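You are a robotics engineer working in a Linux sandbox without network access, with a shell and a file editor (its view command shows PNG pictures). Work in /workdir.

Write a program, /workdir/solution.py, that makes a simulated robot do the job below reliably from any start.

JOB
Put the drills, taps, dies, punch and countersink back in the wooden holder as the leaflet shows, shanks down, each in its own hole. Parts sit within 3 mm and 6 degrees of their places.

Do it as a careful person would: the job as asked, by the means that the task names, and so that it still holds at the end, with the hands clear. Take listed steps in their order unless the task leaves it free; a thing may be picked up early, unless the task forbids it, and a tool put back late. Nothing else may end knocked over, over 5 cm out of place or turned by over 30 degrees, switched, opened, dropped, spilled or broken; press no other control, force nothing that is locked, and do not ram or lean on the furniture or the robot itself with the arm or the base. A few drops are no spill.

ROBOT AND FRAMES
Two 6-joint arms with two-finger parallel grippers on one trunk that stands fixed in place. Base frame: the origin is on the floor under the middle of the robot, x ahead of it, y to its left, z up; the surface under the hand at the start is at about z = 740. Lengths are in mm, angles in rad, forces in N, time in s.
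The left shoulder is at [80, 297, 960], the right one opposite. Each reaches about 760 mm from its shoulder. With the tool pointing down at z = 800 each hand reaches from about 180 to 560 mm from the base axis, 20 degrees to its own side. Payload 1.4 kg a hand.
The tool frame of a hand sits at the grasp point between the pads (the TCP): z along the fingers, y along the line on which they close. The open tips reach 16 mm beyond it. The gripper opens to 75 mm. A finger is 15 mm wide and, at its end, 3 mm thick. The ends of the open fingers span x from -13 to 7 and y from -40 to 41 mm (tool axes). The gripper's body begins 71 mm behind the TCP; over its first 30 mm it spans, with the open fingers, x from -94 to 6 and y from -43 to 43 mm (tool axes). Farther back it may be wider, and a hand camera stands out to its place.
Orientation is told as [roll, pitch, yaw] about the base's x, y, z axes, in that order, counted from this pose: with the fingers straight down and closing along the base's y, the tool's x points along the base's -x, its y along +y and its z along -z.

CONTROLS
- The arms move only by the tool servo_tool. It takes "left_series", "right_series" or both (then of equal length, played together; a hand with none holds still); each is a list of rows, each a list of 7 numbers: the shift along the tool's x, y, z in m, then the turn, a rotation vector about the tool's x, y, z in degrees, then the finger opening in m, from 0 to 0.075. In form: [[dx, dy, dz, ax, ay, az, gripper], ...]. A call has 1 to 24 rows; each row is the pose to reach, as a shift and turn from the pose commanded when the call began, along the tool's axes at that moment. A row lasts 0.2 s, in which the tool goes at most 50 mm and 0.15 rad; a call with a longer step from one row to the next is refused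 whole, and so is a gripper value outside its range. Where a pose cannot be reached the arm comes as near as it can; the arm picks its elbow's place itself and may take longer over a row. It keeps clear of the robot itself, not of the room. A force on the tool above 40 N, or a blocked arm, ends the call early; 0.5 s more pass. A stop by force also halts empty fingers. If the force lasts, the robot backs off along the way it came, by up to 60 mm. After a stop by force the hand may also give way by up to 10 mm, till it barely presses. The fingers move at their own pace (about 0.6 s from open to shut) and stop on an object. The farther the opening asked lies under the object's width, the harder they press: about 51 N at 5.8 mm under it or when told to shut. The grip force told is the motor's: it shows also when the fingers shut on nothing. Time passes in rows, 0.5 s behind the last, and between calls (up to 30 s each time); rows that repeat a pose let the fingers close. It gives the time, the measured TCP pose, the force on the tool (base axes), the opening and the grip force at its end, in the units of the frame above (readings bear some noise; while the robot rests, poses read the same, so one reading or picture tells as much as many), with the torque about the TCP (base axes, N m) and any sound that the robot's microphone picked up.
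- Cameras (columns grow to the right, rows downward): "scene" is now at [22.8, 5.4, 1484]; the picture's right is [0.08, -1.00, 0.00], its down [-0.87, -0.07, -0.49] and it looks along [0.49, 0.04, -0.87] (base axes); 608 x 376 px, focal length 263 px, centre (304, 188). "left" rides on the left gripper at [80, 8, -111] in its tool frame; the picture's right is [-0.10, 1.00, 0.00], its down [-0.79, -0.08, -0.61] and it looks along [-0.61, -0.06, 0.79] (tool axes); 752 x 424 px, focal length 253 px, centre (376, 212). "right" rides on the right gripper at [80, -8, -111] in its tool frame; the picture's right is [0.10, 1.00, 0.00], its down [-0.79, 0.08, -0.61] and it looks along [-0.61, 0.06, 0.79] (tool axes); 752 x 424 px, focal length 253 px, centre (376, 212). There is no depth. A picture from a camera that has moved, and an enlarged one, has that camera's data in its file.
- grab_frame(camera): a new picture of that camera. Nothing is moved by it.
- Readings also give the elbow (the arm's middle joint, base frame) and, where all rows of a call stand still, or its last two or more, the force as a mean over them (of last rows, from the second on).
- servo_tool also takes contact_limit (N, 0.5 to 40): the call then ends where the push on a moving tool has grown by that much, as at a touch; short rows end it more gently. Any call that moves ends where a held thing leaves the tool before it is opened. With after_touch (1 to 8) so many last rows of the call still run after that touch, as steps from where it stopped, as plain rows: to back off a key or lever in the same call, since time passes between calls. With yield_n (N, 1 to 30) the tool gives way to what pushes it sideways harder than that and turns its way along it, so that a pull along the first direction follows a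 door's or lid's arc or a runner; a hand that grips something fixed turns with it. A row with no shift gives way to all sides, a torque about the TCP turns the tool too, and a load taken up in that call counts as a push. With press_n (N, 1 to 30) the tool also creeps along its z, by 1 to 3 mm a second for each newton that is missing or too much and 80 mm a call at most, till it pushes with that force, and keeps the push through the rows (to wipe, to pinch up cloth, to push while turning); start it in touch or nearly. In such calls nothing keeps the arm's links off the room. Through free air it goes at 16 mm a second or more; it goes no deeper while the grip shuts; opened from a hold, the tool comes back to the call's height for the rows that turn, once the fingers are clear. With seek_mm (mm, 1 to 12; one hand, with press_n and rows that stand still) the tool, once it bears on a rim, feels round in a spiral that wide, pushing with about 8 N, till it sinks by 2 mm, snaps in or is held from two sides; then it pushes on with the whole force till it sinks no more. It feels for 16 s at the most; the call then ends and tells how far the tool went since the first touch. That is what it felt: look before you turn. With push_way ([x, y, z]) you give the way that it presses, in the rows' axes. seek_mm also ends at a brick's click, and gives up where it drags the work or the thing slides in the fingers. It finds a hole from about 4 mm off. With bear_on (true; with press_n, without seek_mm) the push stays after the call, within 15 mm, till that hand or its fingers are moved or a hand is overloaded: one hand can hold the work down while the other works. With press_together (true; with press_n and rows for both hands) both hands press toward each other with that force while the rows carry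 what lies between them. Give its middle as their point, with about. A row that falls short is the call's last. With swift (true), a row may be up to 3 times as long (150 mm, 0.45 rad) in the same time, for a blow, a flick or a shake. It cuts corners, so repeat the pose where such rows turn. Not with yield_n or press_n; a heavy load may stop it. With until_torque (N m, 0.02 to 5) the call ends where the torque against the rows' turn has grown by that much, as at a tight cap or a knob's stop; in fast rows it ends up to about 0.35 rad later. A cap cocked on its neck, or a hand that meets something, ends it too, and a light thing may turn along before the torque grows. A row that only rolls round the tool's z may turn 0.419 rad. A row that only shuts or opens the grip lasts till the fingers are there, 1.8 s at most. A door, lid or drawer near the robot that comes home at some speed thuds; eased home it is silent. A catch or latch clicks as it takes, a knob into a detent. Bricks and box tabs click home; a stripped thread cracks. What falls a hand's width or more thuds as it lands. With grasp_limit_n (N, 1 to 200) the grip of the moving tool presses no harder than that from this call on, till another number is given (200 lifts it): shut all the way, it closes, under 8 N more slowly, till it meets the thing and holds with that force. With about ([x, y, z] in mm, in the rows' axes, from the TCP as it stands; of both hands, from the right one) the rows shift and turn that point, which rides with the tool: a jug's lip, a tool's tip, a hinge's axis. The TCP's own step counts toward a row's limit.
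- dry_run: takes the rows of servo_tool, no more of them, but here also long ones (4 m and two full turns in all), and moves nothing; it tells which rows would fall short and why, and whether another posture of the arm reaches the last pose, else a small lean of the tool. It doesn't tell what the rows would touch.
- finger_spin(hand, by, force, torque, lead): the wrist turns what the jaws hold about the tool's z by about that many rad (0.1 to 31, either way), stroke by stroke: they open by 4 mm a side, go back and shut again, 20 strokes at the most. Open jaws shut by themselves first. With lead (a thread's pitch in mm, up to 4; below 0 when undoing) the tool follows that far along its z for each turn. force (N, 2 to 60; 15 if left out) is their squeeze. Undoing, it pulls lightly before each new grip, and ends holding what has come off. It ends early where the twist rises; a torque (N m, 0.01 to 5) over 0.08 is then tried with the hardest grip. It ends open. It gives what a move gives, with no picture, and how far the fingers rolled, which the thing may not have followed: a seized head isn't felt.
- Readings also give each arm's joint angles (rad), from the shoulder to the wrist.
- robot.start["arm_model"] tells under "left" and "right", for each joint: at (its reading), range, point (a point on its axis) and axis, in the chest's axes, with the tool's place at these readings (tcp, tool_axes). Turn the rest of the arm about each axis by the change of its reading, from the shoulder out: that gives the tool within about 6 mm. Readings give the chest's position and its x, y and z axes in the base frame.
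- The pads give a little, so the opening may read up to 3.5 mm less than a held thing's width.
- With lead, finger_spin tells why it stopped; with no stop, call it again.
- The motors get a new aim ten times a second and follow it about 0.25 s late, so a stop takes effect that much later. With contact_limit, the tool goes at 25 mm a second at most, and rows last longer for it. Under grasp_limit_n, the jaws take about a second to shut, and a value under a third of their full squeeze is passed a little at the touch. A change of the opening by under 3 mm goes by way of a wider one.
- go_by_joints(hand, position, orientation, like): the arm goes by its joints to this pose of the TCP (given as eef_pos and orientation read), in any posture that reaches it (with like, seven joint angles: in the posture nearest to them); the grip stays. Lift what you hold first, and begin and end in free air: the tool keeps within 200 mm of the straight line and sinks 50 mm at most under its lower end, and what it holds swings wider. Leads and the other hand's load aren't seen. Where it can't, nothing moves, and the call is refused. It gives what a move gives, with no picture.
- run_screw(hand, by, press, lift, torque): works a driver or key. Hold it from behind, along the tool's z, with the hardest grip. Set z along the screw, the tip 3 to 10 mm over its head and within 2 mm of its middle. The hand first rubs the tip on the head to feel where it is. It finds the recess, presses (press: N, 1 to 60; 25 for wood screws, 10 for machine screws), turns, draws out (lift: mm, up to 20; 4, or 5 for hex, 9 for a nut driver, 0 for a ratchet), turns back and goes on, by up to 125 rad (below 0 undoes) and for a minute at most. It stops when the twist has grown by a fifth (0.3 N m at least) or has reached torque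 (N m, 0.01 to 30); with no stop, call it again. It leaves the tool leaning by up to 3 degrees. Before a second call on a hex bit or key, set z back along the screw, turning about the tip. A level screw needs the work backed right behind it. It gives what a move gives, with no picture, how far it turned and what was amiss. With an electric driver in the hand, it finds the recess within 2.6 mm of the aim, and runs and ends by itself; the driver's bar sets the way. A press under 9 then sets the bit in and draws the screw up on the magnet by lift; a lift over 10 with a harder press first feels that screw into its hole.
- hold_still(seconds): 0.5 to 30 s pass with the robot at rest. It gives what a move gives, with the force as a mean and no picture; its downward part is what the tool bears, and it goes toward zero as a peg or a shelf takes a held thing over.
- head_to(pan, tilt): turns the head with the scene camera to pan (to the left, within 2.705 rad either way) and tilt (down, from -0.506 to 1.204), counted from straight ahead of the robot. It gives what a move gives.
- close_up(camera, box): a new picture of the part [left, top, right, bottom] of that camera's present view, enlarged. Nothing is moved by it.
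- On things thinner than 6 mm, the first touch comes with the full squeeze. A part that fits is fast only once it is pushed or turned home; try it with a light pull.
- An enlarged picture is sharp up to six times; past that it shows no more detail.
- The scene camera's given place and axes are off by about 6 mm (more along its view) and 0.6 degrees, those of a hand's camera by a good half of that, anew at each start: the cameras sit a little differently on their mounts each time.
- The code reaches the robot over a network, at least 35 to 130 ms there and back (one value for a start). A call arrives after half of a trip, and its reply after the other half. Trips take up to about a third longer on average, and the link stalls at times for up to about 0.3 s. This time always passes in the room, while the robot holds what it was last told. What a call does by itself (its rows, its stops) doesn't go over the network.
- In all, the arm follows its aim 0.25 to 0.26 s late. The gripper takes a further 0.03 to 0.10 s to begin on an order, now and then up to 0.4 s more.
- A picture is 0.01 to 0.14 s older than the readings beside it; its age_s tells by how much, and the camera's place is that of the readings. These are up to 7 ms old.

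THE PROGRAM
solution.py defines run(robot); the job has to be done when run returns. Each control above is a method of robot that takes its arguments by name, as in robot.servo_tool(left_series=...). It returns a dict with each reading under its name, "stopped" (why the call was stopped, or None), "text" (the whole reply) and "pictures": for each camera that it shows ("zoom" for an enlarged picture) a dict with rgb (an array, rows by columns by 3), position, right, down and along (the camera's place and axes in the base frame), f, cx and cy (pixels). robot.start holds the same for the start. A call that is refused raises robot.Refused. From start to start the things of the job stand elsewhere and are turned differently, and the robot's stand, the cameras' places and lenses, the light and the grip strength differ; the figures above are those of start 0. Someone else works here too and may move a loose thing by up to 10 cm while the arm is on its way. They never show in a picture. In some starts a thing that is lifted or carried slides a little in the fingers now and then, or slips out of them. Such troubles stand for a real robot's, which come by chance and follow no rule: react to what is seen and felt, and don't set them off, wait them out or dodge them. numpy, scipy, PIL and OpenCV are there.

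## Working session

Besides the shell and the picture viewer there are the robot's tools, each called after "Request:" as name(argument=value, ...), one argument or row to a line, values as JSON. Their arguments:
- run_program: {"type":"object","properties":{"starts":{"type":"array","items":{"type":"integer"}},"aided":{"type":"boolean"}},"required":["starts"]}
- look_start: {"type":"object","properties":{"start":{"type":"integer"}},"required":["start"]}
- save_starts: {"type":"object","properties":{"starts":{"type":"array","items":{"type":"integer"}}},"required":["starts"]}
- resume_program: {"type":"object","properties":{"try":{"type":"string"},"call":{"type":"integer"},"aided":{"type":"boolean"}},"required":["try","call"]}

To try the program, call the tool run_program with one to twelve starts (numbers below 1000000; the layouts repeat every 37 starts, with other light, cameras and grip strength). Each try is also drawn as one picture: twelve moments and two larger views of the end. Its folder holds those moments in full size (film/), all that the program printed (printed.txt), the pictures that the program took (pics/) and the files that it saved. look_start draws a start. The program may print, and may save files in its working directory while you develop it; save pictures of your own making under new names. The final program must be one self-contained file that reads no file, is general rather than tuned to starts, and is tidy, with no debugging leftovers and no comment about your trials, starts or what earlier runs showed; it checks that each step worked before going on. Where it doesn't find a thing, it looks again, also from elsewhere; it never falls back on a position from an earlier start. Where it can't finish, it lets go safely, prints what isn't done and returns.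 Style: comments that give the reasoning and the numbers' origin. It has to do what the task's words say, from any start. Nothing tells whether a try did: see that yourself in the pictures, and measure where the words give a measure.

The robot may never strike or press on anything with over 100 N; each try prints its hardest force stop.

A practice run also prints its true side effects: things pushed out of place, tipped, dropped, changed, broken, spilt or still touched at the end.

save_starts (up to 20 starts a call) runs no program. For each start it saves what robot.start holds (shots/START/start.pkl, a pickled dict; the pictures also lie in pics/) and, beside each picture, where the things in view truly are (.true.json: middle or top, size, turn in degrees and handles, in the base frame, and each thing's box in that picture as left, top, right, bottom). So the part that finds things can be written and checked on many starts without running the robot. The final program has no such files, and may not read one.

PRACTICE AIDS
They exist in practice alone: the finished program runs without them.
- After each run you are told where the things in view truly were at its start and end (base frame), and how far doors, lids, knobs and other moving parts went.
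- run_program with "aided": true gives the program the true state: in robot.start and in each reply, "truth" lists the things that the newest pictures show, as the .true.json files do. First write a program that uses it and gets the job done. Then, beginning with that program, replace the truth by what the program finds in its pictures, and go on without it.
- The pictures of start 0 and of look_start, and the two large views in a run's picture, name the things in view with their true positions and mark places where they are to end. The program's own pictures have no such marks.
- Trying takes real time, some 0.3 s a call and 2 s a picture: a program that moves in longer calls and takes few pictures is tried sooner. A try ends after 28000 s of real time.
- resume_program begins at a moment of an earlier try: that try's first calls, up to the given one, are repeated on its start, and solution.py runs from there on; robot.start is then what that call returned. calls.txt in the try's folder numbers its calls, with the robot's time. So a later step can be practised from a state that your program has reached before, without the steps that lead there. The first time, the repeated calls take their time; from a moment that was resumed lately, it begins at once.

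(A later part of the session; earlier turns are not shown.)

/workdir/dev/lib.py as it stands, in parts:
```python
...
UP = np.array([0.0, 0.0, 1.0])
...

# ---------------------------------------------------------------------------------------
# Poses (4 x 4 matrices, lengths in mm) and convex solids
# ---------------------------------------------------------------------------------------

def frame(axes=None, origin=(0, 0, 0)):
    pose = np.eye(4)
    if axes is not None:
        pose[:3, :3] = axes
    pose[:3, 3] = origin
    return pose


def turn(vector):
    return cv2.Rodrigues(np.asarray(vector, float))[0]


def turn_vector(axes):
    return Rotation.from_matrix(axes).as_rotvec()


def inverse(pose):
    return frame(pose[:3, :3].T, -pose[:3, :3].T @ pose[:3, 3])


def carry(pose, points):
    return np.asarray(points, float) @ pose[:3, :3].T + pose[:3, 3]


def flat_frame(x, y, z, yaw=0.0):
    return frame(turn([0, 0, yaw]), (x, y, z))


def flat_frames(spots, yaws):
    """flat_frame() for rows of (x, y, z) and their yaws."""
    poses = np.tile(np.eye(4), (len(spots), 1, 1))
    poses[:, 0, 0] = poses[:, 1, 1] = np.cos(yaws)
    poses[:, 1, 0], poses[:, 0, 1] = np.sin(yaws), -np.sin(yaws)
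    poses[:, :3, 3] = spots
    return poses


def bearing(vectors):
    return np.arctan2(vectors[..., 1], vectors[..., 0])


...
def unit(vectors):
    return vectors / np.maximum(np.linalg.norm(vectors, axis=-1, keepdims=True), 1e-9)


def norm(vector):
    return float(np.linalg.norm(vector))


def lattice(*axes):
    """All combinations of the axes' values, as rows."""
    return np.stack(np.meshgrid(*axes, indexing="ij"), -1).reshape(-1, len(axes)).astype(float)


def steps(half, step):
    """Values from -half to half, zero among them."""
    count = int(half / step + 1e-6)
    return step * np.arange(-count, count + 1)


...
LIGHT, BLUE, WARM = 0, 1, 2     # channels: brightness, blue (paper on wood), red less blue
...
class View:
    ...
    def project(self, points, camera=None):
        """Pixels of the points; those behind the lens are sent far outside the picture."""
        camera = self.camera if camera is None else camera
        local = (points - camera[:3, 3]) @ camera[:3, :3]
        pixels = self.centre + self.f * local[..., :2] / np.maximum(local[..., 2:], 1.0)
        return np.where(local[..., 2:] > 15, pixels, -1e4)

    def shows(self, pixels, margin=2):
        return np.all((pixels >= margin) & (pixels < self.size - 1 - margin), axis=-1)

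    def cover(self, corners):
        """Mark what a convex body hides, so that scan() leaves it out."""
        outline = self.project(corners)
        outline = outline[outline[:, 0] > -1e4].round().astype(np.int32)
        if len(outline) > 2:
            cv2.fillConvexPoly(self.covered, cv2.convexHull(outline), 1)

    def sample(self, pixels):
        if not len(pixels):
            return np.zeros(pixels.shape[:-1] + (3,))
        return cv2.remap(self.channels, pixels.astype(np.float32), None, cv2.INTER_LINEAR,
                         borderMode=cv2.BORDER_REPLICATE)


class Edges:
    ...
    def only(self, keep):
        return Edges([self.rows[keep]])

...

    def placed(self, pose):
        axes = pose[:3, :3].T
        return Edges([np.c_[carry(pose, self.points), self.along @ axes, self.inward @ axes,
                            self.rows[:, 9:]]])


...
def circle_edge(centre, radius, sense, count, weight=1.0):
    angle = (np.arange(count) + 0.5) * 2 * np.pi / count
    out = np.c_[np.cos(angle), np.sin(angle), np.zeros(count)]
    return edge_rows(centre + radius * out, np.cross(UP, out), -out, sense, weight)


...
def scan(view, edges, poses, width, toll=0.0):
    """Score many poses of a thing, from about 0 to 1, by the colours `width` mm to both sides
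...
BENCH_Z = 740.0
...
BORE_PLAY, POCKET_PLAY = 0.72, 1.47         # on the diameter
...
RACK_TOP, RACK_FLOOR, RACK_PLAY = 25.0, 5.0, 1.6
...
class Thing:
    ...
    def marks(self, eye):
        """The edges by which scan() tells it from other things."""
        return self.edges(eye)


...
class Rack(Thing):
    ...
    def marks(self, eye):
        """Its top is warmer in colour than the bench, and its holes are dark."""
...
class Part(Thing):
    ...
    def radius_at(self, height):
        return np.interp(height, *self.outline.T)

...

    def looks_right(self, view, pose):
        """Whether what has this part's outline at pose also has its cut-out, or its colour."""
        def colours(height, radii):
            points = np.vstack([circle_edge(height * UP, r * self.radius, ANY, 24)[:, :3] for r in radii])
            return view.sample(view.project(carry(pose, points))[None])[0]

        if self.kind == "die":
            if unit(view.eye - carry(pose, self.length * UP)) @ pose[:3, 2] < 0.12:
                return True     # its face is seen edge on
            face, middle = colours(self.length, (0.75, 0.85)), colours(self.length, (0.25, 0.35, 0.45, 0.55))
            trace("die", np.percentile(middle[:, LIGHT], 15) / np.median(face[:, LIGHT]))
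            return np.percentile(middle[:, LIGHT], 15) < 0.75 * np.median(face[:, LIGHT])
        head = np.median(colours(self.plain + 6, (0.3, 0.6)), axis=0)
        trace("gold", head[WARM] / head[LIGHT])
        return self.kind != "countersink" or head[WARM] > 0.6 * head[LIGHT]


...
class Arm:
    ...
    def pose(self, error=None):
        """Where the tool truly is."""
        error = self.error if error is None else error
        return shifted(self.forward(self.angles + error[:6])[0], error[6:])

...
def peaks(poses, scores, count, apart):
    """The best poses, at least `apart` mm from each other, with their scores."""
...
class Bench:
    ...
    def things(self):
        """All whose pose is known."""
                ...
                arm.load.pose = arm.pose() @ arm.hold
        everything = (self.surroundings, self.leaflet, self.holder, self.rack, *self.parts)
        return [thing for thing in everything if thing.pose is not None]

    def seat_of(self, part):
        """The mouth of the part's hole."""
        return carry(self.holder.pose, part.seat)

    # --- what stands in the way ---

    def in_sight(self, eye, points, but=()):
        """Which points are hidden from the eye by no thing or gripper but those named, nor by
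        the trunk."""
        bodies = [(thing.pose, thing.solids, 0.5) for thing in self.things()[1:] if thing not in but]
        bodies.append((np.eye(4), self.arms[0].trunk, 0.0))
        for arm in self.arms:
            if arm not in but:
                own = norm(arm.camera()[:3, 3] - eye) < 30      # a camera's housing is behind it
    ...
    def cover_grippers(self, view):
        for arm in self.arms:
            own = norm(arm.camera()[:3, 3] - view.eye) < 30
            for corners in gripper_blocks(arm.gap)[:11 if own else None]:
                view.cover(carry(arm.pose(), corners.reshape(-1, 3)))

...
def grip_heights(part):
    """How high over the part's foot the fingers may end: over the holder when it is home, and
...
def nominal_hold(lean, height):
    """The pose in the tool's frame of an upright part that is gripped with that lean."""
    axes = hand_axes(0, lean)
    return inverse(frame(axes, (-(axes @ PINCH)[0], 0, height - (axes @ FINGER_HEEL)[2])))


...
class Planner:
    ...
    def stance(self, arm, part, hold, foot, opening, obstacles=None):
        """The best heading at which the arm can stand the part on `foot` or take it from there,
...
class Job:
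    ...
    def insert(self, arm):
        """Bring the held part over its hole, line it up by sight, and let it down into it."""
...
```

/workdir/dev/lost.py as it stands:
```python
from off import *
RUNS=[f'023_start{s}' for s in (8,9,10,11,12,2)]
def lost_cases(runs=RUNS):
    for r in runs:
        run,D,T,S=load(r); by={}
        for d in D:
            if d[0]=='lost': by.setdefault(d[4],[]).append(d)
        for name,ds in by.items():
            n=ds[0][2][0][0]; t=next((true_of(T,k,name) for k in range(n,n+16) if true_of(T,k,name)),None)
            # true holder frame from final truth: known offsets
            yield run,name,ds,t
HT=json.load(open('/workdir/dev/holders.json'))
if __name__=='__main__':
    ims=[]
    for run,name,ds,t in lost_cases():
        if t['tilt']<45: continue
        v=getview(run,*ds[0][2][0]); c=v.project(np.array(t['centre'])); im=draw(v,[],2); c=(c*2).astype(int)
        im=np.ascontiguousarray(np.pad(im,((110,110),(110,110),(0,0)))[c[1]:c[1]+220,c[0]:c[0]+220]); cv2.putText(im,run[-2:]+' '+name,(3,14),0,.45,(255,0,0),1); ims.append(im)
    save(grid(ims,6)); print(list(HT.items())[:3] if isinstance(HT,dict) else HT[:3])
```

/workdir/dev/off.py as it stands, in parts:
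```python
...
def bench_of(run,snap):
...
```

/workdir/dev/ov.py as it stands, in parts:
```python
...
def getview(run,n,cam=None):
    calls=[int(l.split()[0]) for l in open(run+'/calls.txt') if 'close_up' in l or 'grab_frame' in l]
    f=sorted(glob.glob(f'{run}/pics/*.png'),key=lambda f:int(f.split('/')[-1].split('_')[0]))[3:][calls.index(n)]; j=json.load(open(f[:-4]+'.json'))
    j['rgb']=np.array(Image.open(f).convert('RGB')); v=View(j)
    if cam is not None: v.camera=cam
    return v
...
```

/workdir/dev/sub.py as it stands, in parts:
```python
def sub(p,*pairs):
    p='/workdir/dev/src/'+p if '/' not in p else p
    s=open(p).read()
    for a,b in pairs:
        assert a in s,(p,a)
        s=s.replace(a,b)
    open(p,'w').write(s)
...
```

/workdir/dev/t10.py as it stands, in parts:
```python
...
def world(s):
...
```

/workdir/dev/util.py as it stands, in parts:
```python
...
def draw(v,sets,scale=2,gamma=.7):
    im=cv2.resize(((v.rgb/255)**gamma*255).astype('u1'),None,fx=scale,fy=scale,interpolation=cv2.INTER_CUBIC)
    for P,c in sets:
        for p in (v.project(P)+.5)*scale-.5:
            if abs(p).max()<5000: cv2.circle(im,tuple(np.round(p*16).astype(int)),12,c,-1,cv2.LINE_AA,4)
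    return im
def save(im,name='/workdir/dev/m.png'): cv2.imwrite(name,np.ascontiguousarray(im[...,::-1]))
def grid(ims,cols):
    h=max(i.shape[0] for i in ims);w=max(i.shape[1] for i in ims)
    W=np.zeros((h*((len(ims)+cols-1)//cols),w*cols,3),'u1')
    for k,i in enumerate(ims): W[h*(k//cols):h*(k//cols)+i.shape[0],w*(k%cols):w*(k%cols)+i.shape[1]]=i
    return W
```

View /workdir/dev/m.png

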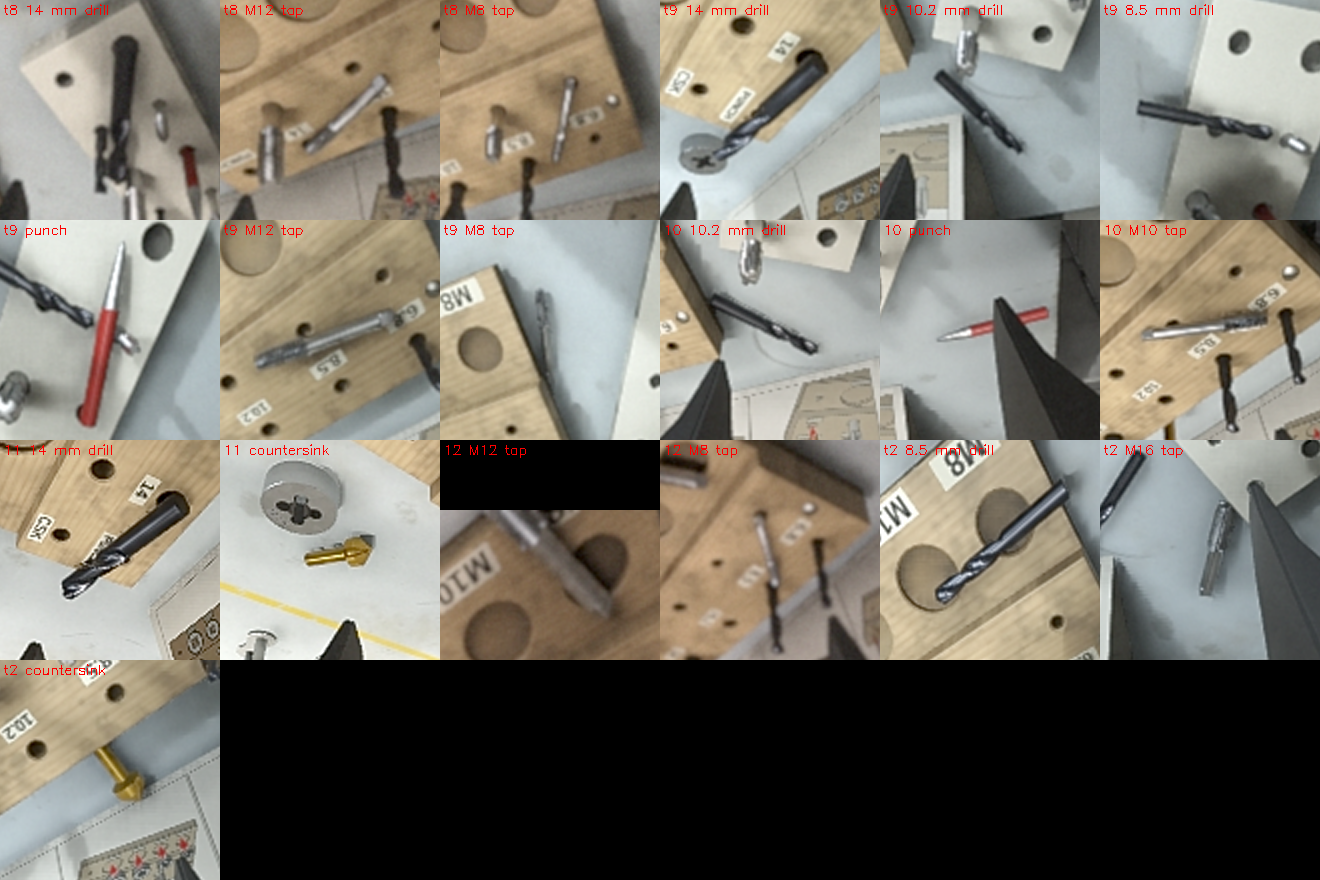

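```bash
cd /workdir/dev; export OMP_NUM_THREADS=1
cat > t20.py <<'E'
# feasibility of inserting with a steep hold
from t10 import *
for s in map(int,sys.argv[1:]):
    B=world(s); P=Planner(B); o=[]
    for p in B.parts[:10]:
        seat=B.seat_of(p)-p.depth*UP; r=''
        for a in B.arms:
            lean=49 if p.kind=='countersink' else 57
            sc=max(P.stance(a,p,nominal_hold(lean,h),seat,2*p.radius+8)[0] for h in grip_heights(p))
            r+=f'{a.side[0]}{sc:.0f}' if sc>0 else ''
        o.append(r or 'NONE'); p.place='seat'; p.pose=frame(None,seat)
    print(s,B.holder.pose[:2,3].round(),' '.join(o),flush=True)
print(B.arms[0].limits, B.arms[0].home)
E
(python3 t20.py $(seq 0 18) > /tmp/a.txt &  python3 t20.py $(seq 19 36) > /tmp/b.txt; wait); cat /tmp/a.txt /tmp/b.txt
```

```text
0 [404.  81.] l17r17 l17r17 l17r17 l17r16 l16r17 l17r17 l17r17 l17r17 l16r16 l14r16
1 [500.  74.] l17r17 l17r17 l17r17 l16r17 l16r17 l17r17 l17r17 l17r17 l17r16 l15r16
2 [365. 416.] l17 l17 l17 l16 l16 l17 l17 l17 l16 l15
3 [504. 270.] l17r17 l17r16 l17r11 l17 l17r17 l17r17 l17r16 l17r16 l17 l16r16
4 [405. 130.] l17r17 l17r17 l16r16 l16r16 l16r17 l17r17 l17r16 l16r16 l17r16 l15r16
5 [447. 194.] l17r17 l17r17 l17r16 l17r16 l16r17 l17r17 l17r16 l17r16 l17r16 l15r16
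6 [474. 135.] l17r17 l17r17 l17r17 l16r17 l16r17 l17r17 l17r17 l16r17 l16r16 l15r16
7 [443.  95.] l17r17 l17r17 l17r17 l16r17 l16r17 l17r17 l17r17 l17r17 l17r16 l15r16
8 [558. 138.] l17r17 l17r17 l17r17 l17r17 l17r17 l17r17 l17r17 l17r17 l17r16 l15r16
9 [450. 129.] l17r17 l17r17 l17r17 l17r16 l16r17 l17r17 l17r17 l17r16 l17r16 l15r16
10 [545.  84.] l17r17 l17r17 l17r17 l17r17 l16r17 l17r17 l17r17 l17r17 l17r17 l15r16
11 [451. 133.] l17r17 l17r17 l16r17 l16r16 l16r17 l17r17 l17r17 l17r17 l17r16 l15r16
12 [600.  83.] l17r17 l17r17 l17r17 l17r17 r17 l17r17 l17r17 l17r17 l17r17 r16
13 [405.  85.] l17r17 l17r17 l17r17 l16r16 l16r17 l17r17 l17r17 l16r16 l16r16 l14r16
14 [498. 143.] l17r17 l17r17 l17r17 l16r17 l16r17 l17r17 l17r17 l17r17 l16r16 l15r16
15 [495. 171.] l17r17 l17r17 l17r17 l17r16 l17r17 l17r17 l17r17 l17r16 l17r16 l15r16
16 [398. 189.] l17r17 l17r16 l17r16 l16r16 l16r17 l17r17 l17r16 l17r16 l17r16 l15r16
17 [402. 136.] l17r17 l17r17 l17r16 l17r16 l16r17 l17r17 l17r16 l17r16 l17r16 l15r16
18 [501.  94.] l17r17 l17r17 l17r17 l17r17 l16r17 l17r17 l17r17 l16r17 l16r16 l15r16
[[-2.58  3.02]
 [-1.54  2.06]
 [ 0.4   3.05]
 [-1.54  1.54]
 [ 0.03  3.11]
 [-2.06  2.06]] [0.17 0.09 1.79 1.26 1.56 0.17]
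19 [444. 130.] l17r17 l17r17 l17r17 l17r16 l16r17 l17r17 l17r17 l17r16 l17r16 l15r16
20 [496. 132.] l17r17 l17r17 l17r17 l16r17 l16r17 l17r17 l17r17 l16r17 l17r16 l15r16
21 [588.  85.] l17r17 l17r17 l17r17 l17r17 l15r17 l17r17 l17r17 l17r17 l17r17 l15r16
22 [529. 140.] l17r17 l17r17 l17r17 l17r17 l17r17 l17r17 l17r17 l17r17 l17r16 l15r16
23 [551. 140.] l17r17 l17r17 l17r17 l17r17 l17r17 l17r17 l17r17 l17r17 l17r16 l15r16
24 [548. 146.] l17r17 l17r17 l17r17 l17r17 l17r17 l17r17 l17r17 l17r17 l17r16 l15r16
25 [599.  82.] l17r17 l17r17 l17r17 l17r17 r17 l17r17 l17r17 l17r17 l17r17 r16
26 [553. 129.] l17r17 l17r17 l17r17 l17r17 l17r17 l17r17 l17r17 l17r17 l17r16 l15r16
27 [496. 106.] l17r17 l17r17 l17r17 l17r17 l16r17 l17r17 l17r17 l17r17 l16r16 l15r16
28 [442.  98.] l17r17 l17r17 l17r17 l17r17 l16r17 l17r17 l17r17 l17r17 l16r16 l15r16
29 [514.  94.] l17r17 l17r17 l16r17 l16r17 l16r17 l17r17 l17r17 l16r17 l17r16 l15r16
30 [440. 132.] l17r17 l17r17 l16r17 l16r16 l16r17 l17r17 l17r17 l17r16 l17r16 l15r16
31 [510.  89.] l17r17 l17r17 l17r17 l17r17 l16r17 l17r17 l17r17 l17r17 l16r16 l15r16
32 [588.  89.] l17r17 l17r17 l17r17 l17r17 l16r17 l17r17 l17r17 l17r17 l17r17 l15r16
33 [553. 130.] l17r17 l17r17 l17r17 l17r17 l17r17 l17r17 l17r17 l17r17 l17r16 l15r16
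34 [560. 131.] l17r17 l17r17 l17r17 l16r17 l17r17 l17r17 l17r17 l17r17 l17r16 l15r16
35 [494.  79.] l17r17 l17r17 l17r17 l16r17 l16r17 l17r17 l17r17 l17r17 l17r16 l15r16
36 [487. 138.] l17r17 l17r17 l17r17 l17r17 l16r17 l17r17 l17r17 l17r17 l17r16 l15r16
[[-2.58  3.02]
 [-1.54  2.06]
 [ 0.4   3.05]
 [-1.54  1.54]
 [ 0.03  3.11]
 [-2.06  2.06]] [-0.23  0.01  1.87  1.25  1.56 -0.24]
```

```bash
cd /workdir/dev; export OMP_NUM_THREADS=1; cat > t21.py <<'E'
# zoomed crops of lying pegs, rectified along their axis
from lost import *
ims=[]
for run,name,ds,t in lost_cases():
    if t['tilt']<45 or (run.endswith('12') and 'M12' in name): continue
    B,J=bench_of(run,ds[0][3]); part=B.names[name]
    for d in ds[:2]:
        v=getview(run,*d[2][1]); c=v.project(np.array(t['centre']))
        if not v.shows(c,30): continue
        im=draw(v,[],1.5); c=(c*1.5).astype(int)
        im=np.ascontiguousarray(np.pad(im,((110,110),(110,110),(0,0)))[c[1]:c[1]+220,c[0]:c[0]+220]); cv2.putText(im,run[-2:]+' '+name,(3,14),0,.45,(255,0,0),1)
        if 'tap' in name or '8.5' in name: ims.append(im)
print(t)
save(grid(ims,6))
E
python3 t21.py; grep -c "" ../runs/023_start12/calls.txt; ls ../runs/023_start12/pics/*.png | wc -l; grep -c "close_up\|grab_frame" ../runs/023_start12/calls.txt; ls ../runs/023_start12/pics | sed -n 200,206p; sed -n 228,236p ../runs/023_start12/calls.txt | cut -c1-100
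```

```text
{'name': 'small thread die', 'centre': [513.0, 115.0, 745.0], 'size': [30.0, 30.0, 11.0], 'yaw': 151.0, 'tilt': 0, 'foot_top_z': [740.0, 751.0]}
700
387
384
202_zoom.png
203_scene.json
203_scene.png
206_left.json
206_left.png
207_zoom.json
207_zoom.png
228 198.9 s servo_tool
229 199.9 s servo_tool
230 201.6 s servo_tool
231 201.7 s grab_frame
232 201.8 s close_up
233 203.4 s servo_tool
234 203.5 s grab_frame
235 203.7 s close_up
236 205.0 s servo_tool
```

View /workdir/dev/m.png

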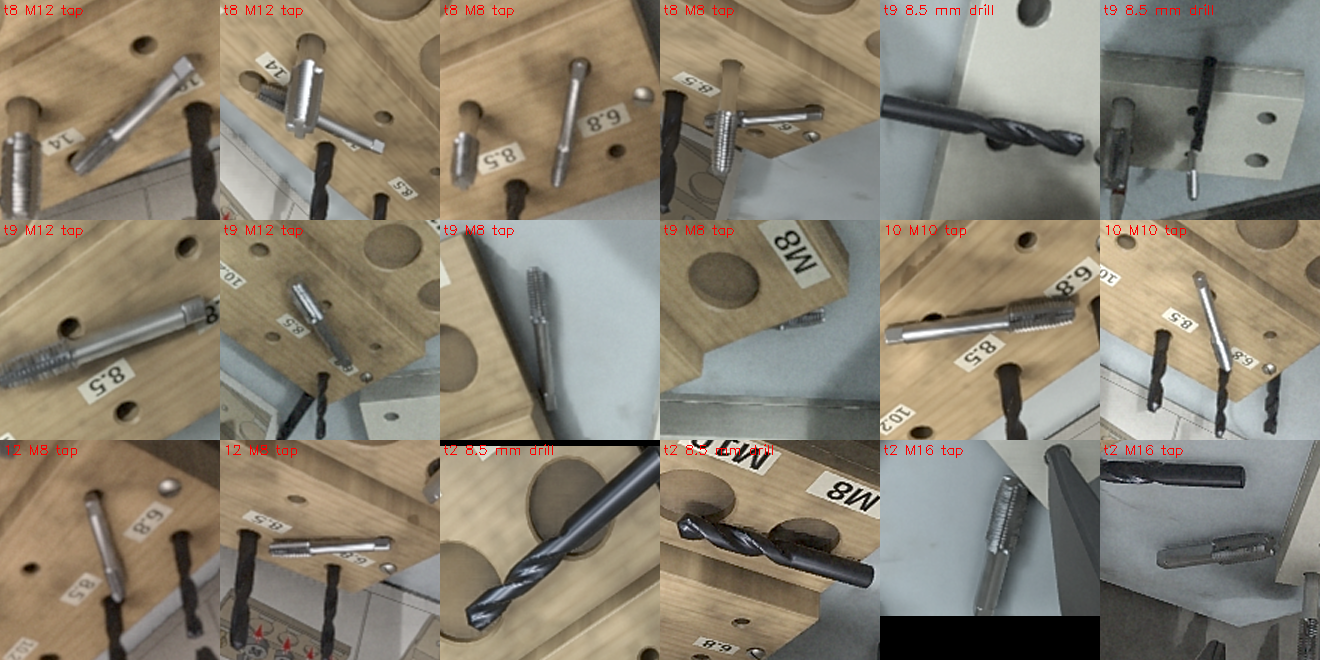

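```bash
cd /workdir/dev; python3 - <<'E'
import glob
run='/workdir/runs/023_start12'
calls=[l.split() for l in open(run+'/calls.txt') if 'close_up' in l or 'grab_frame' in l]
fs=sorted(glob.glob(f'{run}/pics/*.png'),key=lambda f:int(f.split('/')[-1].split('_')[0]))[3:]
for c,f in zip(calls,fs):
    if 225<int(c[0])<245: print(c[0],c[3],f.split('/')[-1])
E
```

```text
231 grab_frame 259_left.png
232 close_up 260_zoom.png
234 grab_frame 262_right.png
235 close_up 263_zoom.png
237 grab_frame 265_left.png
238 close_up 266_zoom.png
239 grab_frame 267_scene.png
241 grab_frame 269_left.png
242 close_up 270_zoom.png
244 close_up 272_zoom.png
```

```bash
cd /workdir/dev; export OMP_NUM_THREADS=1; cp -r src /tmp/src_ctx4; cat > /tmp/e1.py <<'E'
import sys; sys.path.insert(0,'/workdir/dev')
from sub import *
sub('10_geometry.py',('''def bearing(vectors):''','''def facing(feet, axes, eye):
    """Poses of round things with these feet and axes, spun so that the eye lies toward their -x."""
    axes = np.broadcast_to(axes, feet.shape)
    across = unit(np.cross(axes, feet - eye))
    poses = np.tile(np.eye(4), (len(feet), 1, 1))
    poses[:, :3] = np.stack([np.cross(across, axes), across, axes, feet], axis=-1)
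    return poses


def bearing(vectors):'''),
('''def lattice(*axes):''','''def ring(count):
    """Level unit vectors all round."""
    angles = (np.arange(count) + 0.5) * 2 * np.pi / count
    return np.c_[np.cos(angles), np.sin(angles), np.zeros(count)]


def lattice(*axes):'''))
sub('20_edges.py',('''    angle = (np.arange(count) + 0.5) * 2 * np.pi / count
    out = np.c_[np.cos(angle), np.sin(angle), np.zeros(count)]
''','''    out = ring(count)
'''))
open('/workdir/dev/src/55_strays.py','w').write('''

# ---------------------------------------------------------------------------------------
# Finding a part that has fallen or been pushed
# ---------------------------------------------------------------------------------------

STRAY_RANGE = 180.0     # a peg that topples off the rack can roll about this far


def in_holes(bench, part):
    """Feet and axes of the part in each free hole that takes it, leaning as far as that lets it."""
    holes = [(bench.home_of(other), other.depth, other.shank + BORE_PLAY / 2) for other in bench.parts
             if other.place != "seat" and (other is part or "die" not in (other.kind, part.kind))]
    holes += [(carry(bench.rack.pose, other.slot), RACK_TOP - RACK_FLOOR, other.shank + RACK_PLAY / 2)
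              for other in bench.rack.parts if other.place != "rack" and part.kind != "die"]
    leans = np.vstack([np.zeros(3), ring(6) / 2, ring(12)])
    rests = [(floor - (radius - part.shank) * lean, unit(2 * (radius - part.shank) * lean + depth * UP))
             for floor, depth, radius in holes if radius > part.shank for lean in leans]
    return np.array(rests).transpose(1, 0, 2)


def standing(bench, part, spots):
    """Feet and axes of the part standing on whatever is at these spots."""
    rims = spots[:, None] + 0.9 * part.shank * ring(6)
    return np.c_[spots[:, :2], bench.surface(rims).max(axis=1)], UP


def lying(bench, part, spots, yaws):
    """Feet and axes of the part lying with its middle over each spot and toward each yaw. It comes
    to rest on that pair of points, one on either half, which holds its middle highest."""
    ways = np.tile(np.c_[np.cos(yaws), np.sin(yaws), 0 * yaws], (len(spots), 1))
    spots = np.repeat(spots, len(yaws), axis=0)
    along = np.array([-0.48, -0.3, -0.1, 0.1, 0.26, 0.48]) * part.length
    lowest = bench.surface(spots[:, None] + along[:, None] * ways[:, None]) + part.radius_at(along + part.length / 2)
    first, second = lattice(range(3), range(3, 6)).T.astype(int)
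    slopes = (lowest[:, second] - lowest[:, first]) / (along[second] - along[first])
    middles = lowest[:, first] - slopes * along[first]
    best = np.arange(len(spots)), middles.argmax(axis=1)
    axes = unit(ways + slopes[best][:, None] * UP)
    return np.c_[spots[:, :2], middles[best]] - part.length / 2 * axes, axes


def likely_rests(bench, view, part, centre):
    """The poses round `centre` at which the view suggests the part, with their scores."""
    def best(rests, count, width, apart=12):
        poses = facing(*rests, view.eye)
        middles = poses @ frame(None, part.length / 2 * UP)
        eye = carry(inverse(poses[np.argmin(np.linalg.norm(middles[:, :3, 3] - centre, axis=1))]), view.eye)
        if poses[0, 2, 2] < 0.8:
            eye = np.array([-norm(eye), 0, part.length / 2])
        scores = scan(view, part.marks(eye).evenly(24), poses, width) - 1.0 * ~part.has_colour(view, poses)
        return [(score, middle @ frame(None, -part.length / 2 * UP)) for score, middle in peaks(middles, scores, count, apart)]

    def spots(middle, half, step):
        grid = lattice(steps(half, step), steps(half, step), [0])
        return middle + grid[np.linalg.norm(grid, axis=1) <= 1.1 * half]

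    seen = spots(centre, STRAY_RANGE, 4)
    seen = seen[view.shows(view.project(seen))]
    found = best(in_holes(bench, part), 2, 1.8)
    for _, pose in best(standing(bench, part, seen), 3, 2.5):
        found += best(standing(bench, part, spots(pose[:3, 3], 4, 1)), 1, 1.8)
    if part.kind != "die":
        for _, pose in best(lying(bench, part, seen, np.radians(np.arange(0, 360, 7.5))), 6, 2.8):
            near = spots(carry(pose, part.length / 2 * UP), 8, 1)
            found += best(lying(bench, part, near, bearing(pose[:3, 2]) + np.radians(steps(8, 2))), 1, 1.8)
    return found
''')
sub('20_edges.py',('''    def placed(self, pose):''','''    def evenly(self, count):
        """About `count` of its points, whatever their weight."""
        return self.only(np.unique(np.linspace(0, len(self) - 1, count).round().astype(int)))

    def placed(self, pose):'''))
sub('50_bench.py',('''    # --- what stands in the way ---
''','''    def home_of(self, part):
        """Where the part's foot belongs."""
        return self.seat_of(part) - part.depth * UP

    def surface(self, points):
        """The height of what is under the points: the bench, the holder, the rack or a die."""
        heights = np.zeros(points.shape[:-1])
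        for thing in (self.holder, self.rack):
            x, y, _ = np.moveaxis(carry(inverse(thing.pose), points), -1, 0)
            for solid in thing.solids:
                (back, right, _), (ahead, left, top) = solid.low, solid.high
                heights[(x > back) & (x < ahead) & (y > right) & (y < left)] = top
        for die in (part for part in self.parts if part.kind == "die"):
            discs = [self.home_of(die)] + ([] if die.pose is None else [carry(die.pose, die.length * UP)])
            for x, y, z in discs:
                heights[np.hypot(points[..., 0] - x, points[..., 1] - y) < die.radius] = z - BENCH_Z
        return BENCH_Z + heights

    # --- what stands in the way ---
'''))
sub('30_things.py',('''    def looks_right(self, view, pose):''','''    def colour(self, view, poses):
        heights = np.linspace(0.25, 0.75, 5) * self.length
        colours = np.median(view.sample(view.project(poses[:, None, :3, 3] + heights[:, None] * poses[:, None, :3, 2])), axis=1)
        return colours[:, WARM] / (colours[:, LIGHT] + 20), colours[:, LIGHT]

    def has_colour(self, view, poses):
        return np.ones(len(poses), bool)

    def looks_right(self, view, pose):'''))
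E
python3 /tmp/e1.py; ./build.sh dev/harness.py; cat > t22.py <<'E'
# coarse finder on lost cases
from lost import *
import lib,time
def cover_known(B,v):
    B.cover_grippers(v)
    for t in B.things():
        if isinstance(t,Part) and t.kind!='die' or t is B.leaflet:
            v.cover(carry(t.pose,np.vstack([s.corners for s in t.solids])))
def true_pose(part,t,B):
    return np.array(t['centre']),t['tilt'],t['yaw']
if __name__=='__main__':
  for run,name,ds,t in lost_cases([f'023_start{s}' for s in sys.argv[1:]]):
    o=[]
    for d in ds[:2]:
        B,J=bench_of(run,d[3]); part=B.names[name]; v=getview(run,*d[2][0]); cover_known(B,v); t0=time.time()
        C=sorted(likely_rests(B,v,part,np.r_[d[5][:2,3],760]),key=lambda c:-c[0])
        H=HT[str(int(run.split('start')[-1])%37)]
        err=[norm(carry(p,part.length/2*UP)-t['centre'])+(0 if (p[2,2]<.7)==(t['tilt']>45) else 100) for s,p in C]
        k=next((i for i,e in enumerate(err) if e<16),None)
        col=lambda i:'%.2f/%.0f'%tuple(x[0] for x in part.colour(v,C[i][1][None]))
        f=next(i for i,e in enumerate(err) if i!=k)
        o.append(f"{'MISS' if k is None else f'#{k} {C[k][0]:.2f} e{err[k]:.0f} c{col(k)}'} F {C[f][0]:.2f} c{col(f)}")
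    print(run[-2:],name[:8].ljust(8),str(t['tilt']).rjust(2),' | '.join(o),f'{time.time()-t0:.0f}s',flush=True)
E
(python3 t22.py 8 9 11 > /tmp/a.txt &  python3 t22.py 10 12 2 > /tmp/b.txt; wait); cat /tmp/a.txt /tmp/b.txt
```

```text
t8 14 mm dr 90 MISS F 0.92 c0.10/37 | MISS F 0.97 c-0.04/25 1s
t8 10.2 mm   0 #10 0.31 e10 c0.22/26 F 0.90 c0.25/26 | MISS F 0.92 c0.20/24 1s
t8 6.8 mm d  0 #9 0.73 e7 c0.16/27 F 1.00 c0.07/44 | #10 0.22 e9 c0.02/37 F 1.00 c0.01/23 1s
t8 punch     0 MISS F 0.85 c0.17/41 | #9 0.58 e9 c0.68/24 F 0.85 c-0.04/25 1s
t8 M12 tap  88 #0 0.85 e9 c0.12/93 F 0.78 c0.45/101 | MISS F 0.81 c0.09/16 1s
t8 M8 tap   88 #3 0.84 e12 c0.15/99 F 0.85 c0.04/71 | MISS F 0.85 c0.77/23 1s
t8 M12 die   0 #0 0.73 e11 c-0.07/52 F 0.65 c0.23/44 | #0 0.76 e10 c0.13/109 F 0.58 c0.43/113 0s
t9 14 mm dr 90 #0 0.95 e3 c-0.16/50 F 0.95 c-0.15/82 | MISS F 0.74 c0.11/50 1s
t9 10.2 mm  90 #0 1.00 e9 c-0.11/25 F 0.99 c-0.13/26 | MISS F 0.95 c-0.07/26 1s
t9 8.5 mm d 90 #3 1.00 e6 c-0.09/40 F 1.00 c0.03/48 | #3 0.93 e7 c-0.01/19 F 0.99 c-0.11/31 1s
t9 6.8 mm d  0 #10 0.63 e7 c0.24/34 F 1.00 c-0.09/18 | #10 0.49 e6 c0.21/35 F 1.00 c-0.04/20 1s
t9 punch    90 MISS F 0.85 c0.01/23 | MISS F 0.85 c-0.11/22 1s
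t9 M12 tap  88 #0 0.85 e9 c0.00/114 F 0.85 c-0.09/23 | MISS F 0.85 c-0.18/64 1s
t9 M8 tap   88 MISS F 0.85 c-0.07/37 | MISS F 0.85 c0.01/15 1s
t9 counters  0 #0 0.91 e6 c0.89/73 F 0.84 c0.38/102 | #0 0.98 e3 c0.94/74 F 0.91 c1.02/72 1s
11 14 mm dr 90 #1 0.98 e8 c-0.08/56 F 1.00 c-0.07/42 | #0 1.00 e2 c0.02/34 F 0.97 c0.07/21 1s
11 counters 82 #0 1.00 e6 c0.86/77 F 0.78 c0.49/104 | #0 1.00 e5 c0.94/91 F 0.79 c0.97/72 1s
11 M12 die  12 #0 0.76 e2 c0.30/20 F 0.66 c0.32/50 | #0 0.77 e4 c0.18/51 F 0.71 c0.38/47 0s
10 10.2 mm  90 #1 0.98 e10 c-0.03/41 F 1.00 c0.17/40 | MISS F 0.98 c0.41/93 1s
10 8.5 mm d  0 #9 0.52 e6 c0.21/23 F 1.00 c0.21/24 | MISS F 0.99 c0.44/65 1s
10 punch    90 MISS F 0.85 c0.13/49 | MISS F 0.85 c0.02/23 1s
10 M12 tap   6 MISS F 0.85 c-0.04/29 | #10 0.57 e5 c0.03/126 F 0.85 c-0.06/29 1s
10 M10 tap  88 #1 0.85 e6 c0.04/109 F 0.85 c0.21/76 | MISS F 0.85 c-0.08/35 1s
10 M8 tap    5 MISS F 0.83 c0.03/75 | MISS F 0.85 c0.91/60 1s
10 M16 die   0 #0 0.69 e16 c0.02/100 F 0.68 c-0.06/46 | #0 0.74 e7 c0.04/113 F 0.62 c-0.03/199 0s
10 M12 die   0 #0 0.67 e7 c-0.05/50 F 0.57 c0.43/79 | #0 0.78 e6 c0.08/82 F 0.63 c0.04/136 0s
10 M10 die   0 #0 0.88 e5 c0.12/48 F 0.81 c0.11/63 | #0 0.85 e6 c0.12/121 F 0.80 c0.11/116 0s
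10 M8 die    0 #0 0.80 e5 c0.23/36 F 0.74 c0.03/25 | #1 0.77 e7 c0.02/64 F 0.81 c0.14/58 0s
12 14 mm dr  0 #9 0.08 e2 c0.19/19 F 0.90 c0.18/88 | #9 0.29 e3 c0.10/17 F 0.74 c0.41/33 1s
12 10.2 mm   0 #9 0.42 e3 c0.06/24 F 0.97 c0.32/26 | #9 0.51 e1 c-0.06/20 F 1.00 c-0.08/26 1s
12 punch     0 #10 0.59 e5 c0.73/44 F 0.85 c0.18/37 | #10 0.45 e3 c0.96/36 F 0.85 c0.30/27 1s
12 M12 tap  87 #3 0.77 e8 c0.31/31 F 0.82 c0.59/51 | #1 0.80 e4 c0.14/51 F 0.81 c0.52/45 1s
12 M10 tap   4 MISS F 0.85 c0.07/28 | MISS F 0.85 c0.98/50 1s
12 M8 tap   88 MISS F 0.85 c0.22/65 | MISS F 0.85 c1.02/47 1s
12 M8 die    4 #0 0.82 e11 c0.03/88 F 0.78 c0.07/41 | #1 0.77 e11 c0.17/84 F 0.80 c0.18/68 0s
t2 10.2 mm   0 #0 1.00 e3 c-0.12/34 F 1.00 c-0.05/45 | #0 1.00 e2 c-0.08/24 F 1.00 c-0.07/23 1s
t2 8.5 mm d 90 MISS F 1.00 c-0.12/22 | #2 1.00 e4 c0.08/27 F 1.00 c-0.07/23 1s
t2 M16 tap  90 #5 0.80 e2 c-0.12/95 F 0.84 c-0.12/35 | MISS F 0.84 c-0.11/49 1s
t2 M10 tap   0 #10 0.52 e3 c0.29/51 F 0.85 c-0.08/38 | #9 0.52 e3 c0.19/96 F 0.85 c0.25/31 1s
t2 M8 tap    0 MISS F 0.85 c-0.13/104 | #9 0.61 e2 c0.24/107 F 0.85 c0.13/18 1s
t2 counters 82 MISS F 0.82 c0.75/104 | MISS F 0.72 c0.36/147 1s
t2 M10 die   0 #0 0.80 e4 c-0.10/59 F 0.58 c-0.05/51 | #0 0.79 e3 c0.03/116 F 0.69 c0.04/99 0s
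```

```bash
cd /workdir/dev; export OMP_NUM_THREADS=1; cat > t23.py <<'E'
from t22 import *
ims=[]
want=[a.split(':') for a in sys.argv[1:]]
for s,nm,k in want:
  for run,name,ds,t in lost_cases([f'023_start{s}']):
    if not name.startswith(nm.replace('_',' ')): continue
    d=ds[int(k)]; B,J=bench_of(run,d[3]); part=B.names[name]; v=getview(run,*d[2][0]); cover_known(B,v)
    C=sorted(likely_rests(B,v,part,np.r_[d[5][:2,3],760]),key=lambda c:-c[0])
    im=draw(v,[(carry(p,np.outer(np.arange(0,part.length,4),UP)),(255,0,0) if p[2,2]<.7 else (0,90,255)) for s_,p in C]+[(np.array([t['centre']]),(0,255,0))],1.5)
    m=cv2.resize(v.covered,None,fx=1.5,fy=1.5,interpolation=0)>0; im[m]=(im[m]*.6+np.array([0,50,0])).astype('u1')
    ims.append(im[130:,230:900])
save(grid(ims,2))
E
python3 t23.py 8:14:0 10:M12_t:0 12:M8_t:0 2:8.5:0
```

```text
(no output)
```

View /workdir/dev/m.png

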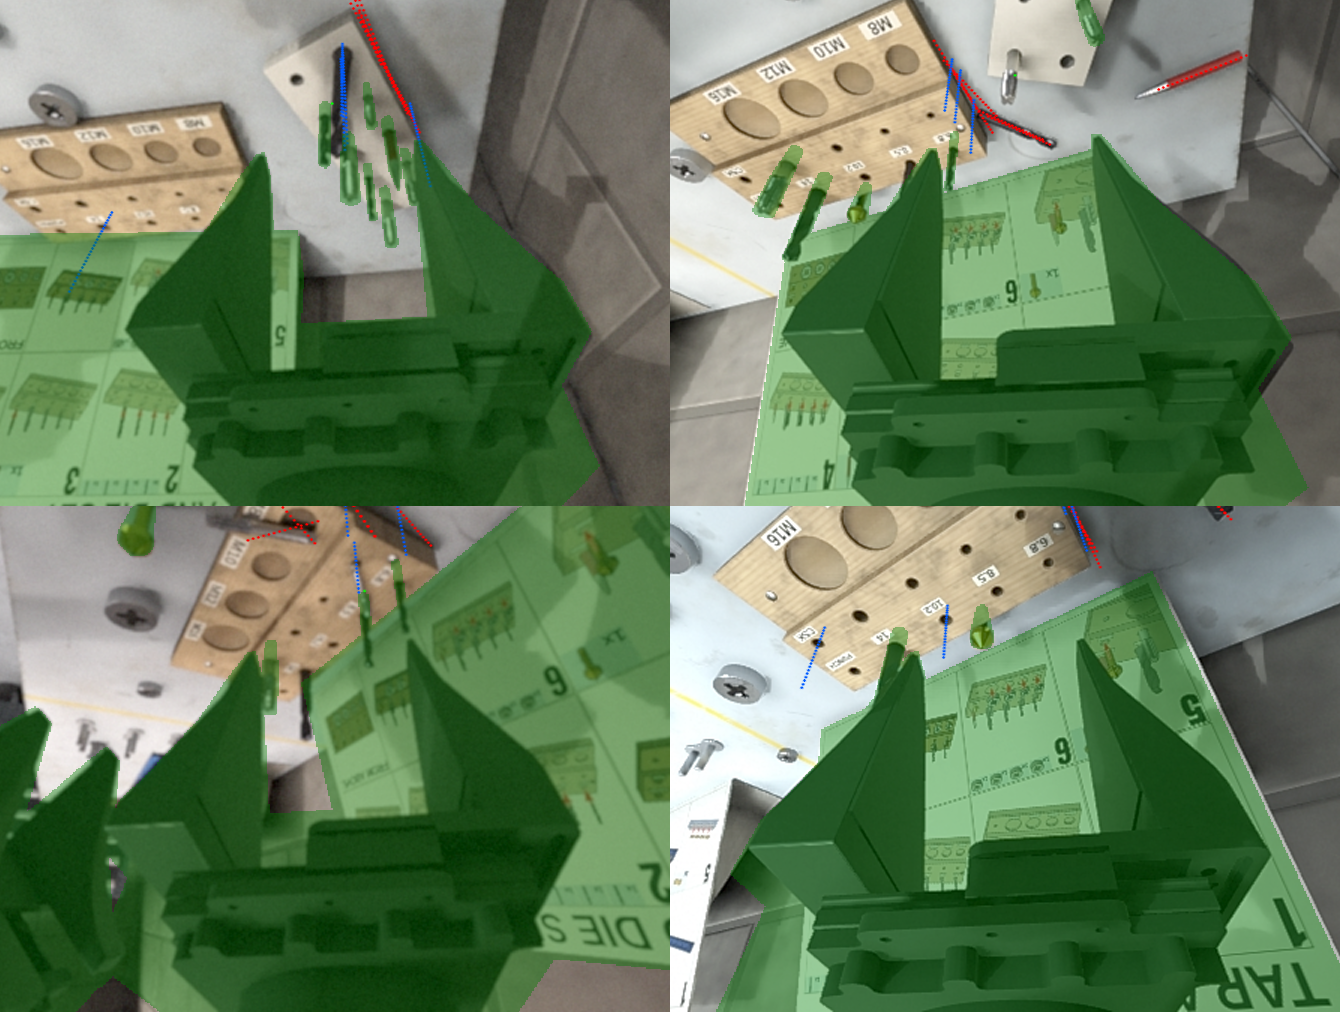

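```bash
cd /workdir/dev; export OMP_NUM_THREADS=1; python3 - <<'E'
from lost import *
for run,name,ds,t in lost_cases(['023_start9','023_start10']):
    if t['tilt']>3: print(name,t)
E
```

```text
14 mm drill {'name': 'largest twist drill', 'centre': [490.0, -69.0, 779.0], 'size': [14.0, 14.0, 107.0], 'yaw': -6.0, 'tilt': 90, 'foot_top_z': [770.0, 787.0]}
10.2 mm drill {'name': 'large twist drill', 'centre': [575.0, 186.0, 745.0], 'size': [10.0, 10.0, 89.0], 'yaw': 116.0, 'tilt': 90, 'foot_top_z': [738.0, 752.0]}
8.5 mm drill {'name': 'small twist drill', 'centre': [369.0, 265.0, 769.0], 'size': [8.0, 8.0, 79.0], 'yaw': -31.0, 'tilt': 90, 'foot_top_z': [763.0, 775.0]}
punch {'name': 'red dot punch', 'centre': [399.0, 298.0, 770.0], 'size': [10.0, 10.0, 89.0], 'yaw': -107.0, 'tilt': 90, 'foot_top_z': [764.0, 776.0]}
M12 tap {'name': 'large thread tap', 'centre': [457.0, 94.0, 778.0], 'size': [12.0, 12.0, 75.0], 'yaw': 156.0, 'tilt': 88, 'foot_top_z': [769.0, 786.0]}
M8 tap {'name': 'smallest thread tap', 'centre': [411.0, 170.0, 744.0], 'size': [8.0, 8.0, 56.0], 'yaw': -112.0, 'tilt': 88, 'foot_top_z': [738.0, 749.0]}
10.2 mm drill {'name': 'large twist drill', 'centre': [614.0, 143.0, 745.0], 'size': [10.0, 10.0, 89.0], 'yaw': 130.0, 'tilt': 90, 'foot_top_z': [740.0, 751.0]}
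punch {'name': 'red dot punch', 'centre': [613.0, 297.0, 745.0], 'size': [10.0, 10.0, 89.0], 'yaw': 7.0, 'tilt': 90, 'foot_top_z': [738.0, 752.0]}
M12 tap {'name': 'large thread tap', 'centre': [528.0, 165.0, 783.0], 'size': [12.0, 12.0, 75.0], 'yaw': 74.0, 'tilt': 6, 'foot_top_z': [745.0, 821.0]}
M10 tap {'name': 'small thread tap', 'centre': [560.0, 51.0, 777.0], 'size': [10.0, 10.0, 70.0], 'yaw': -37.0, 'tilt': 88, 'foot_top_z': [769.0, 785.0]}
M8 tap {'name': 'smallest thread tap', 'centre': [434.0, 269.0, 773.0], 'size': [8.0, 8.0, 56.0], 'yaw': -74.0, 'tilt': 5, 'foot_top_z': [745.0, 801.0]}
```

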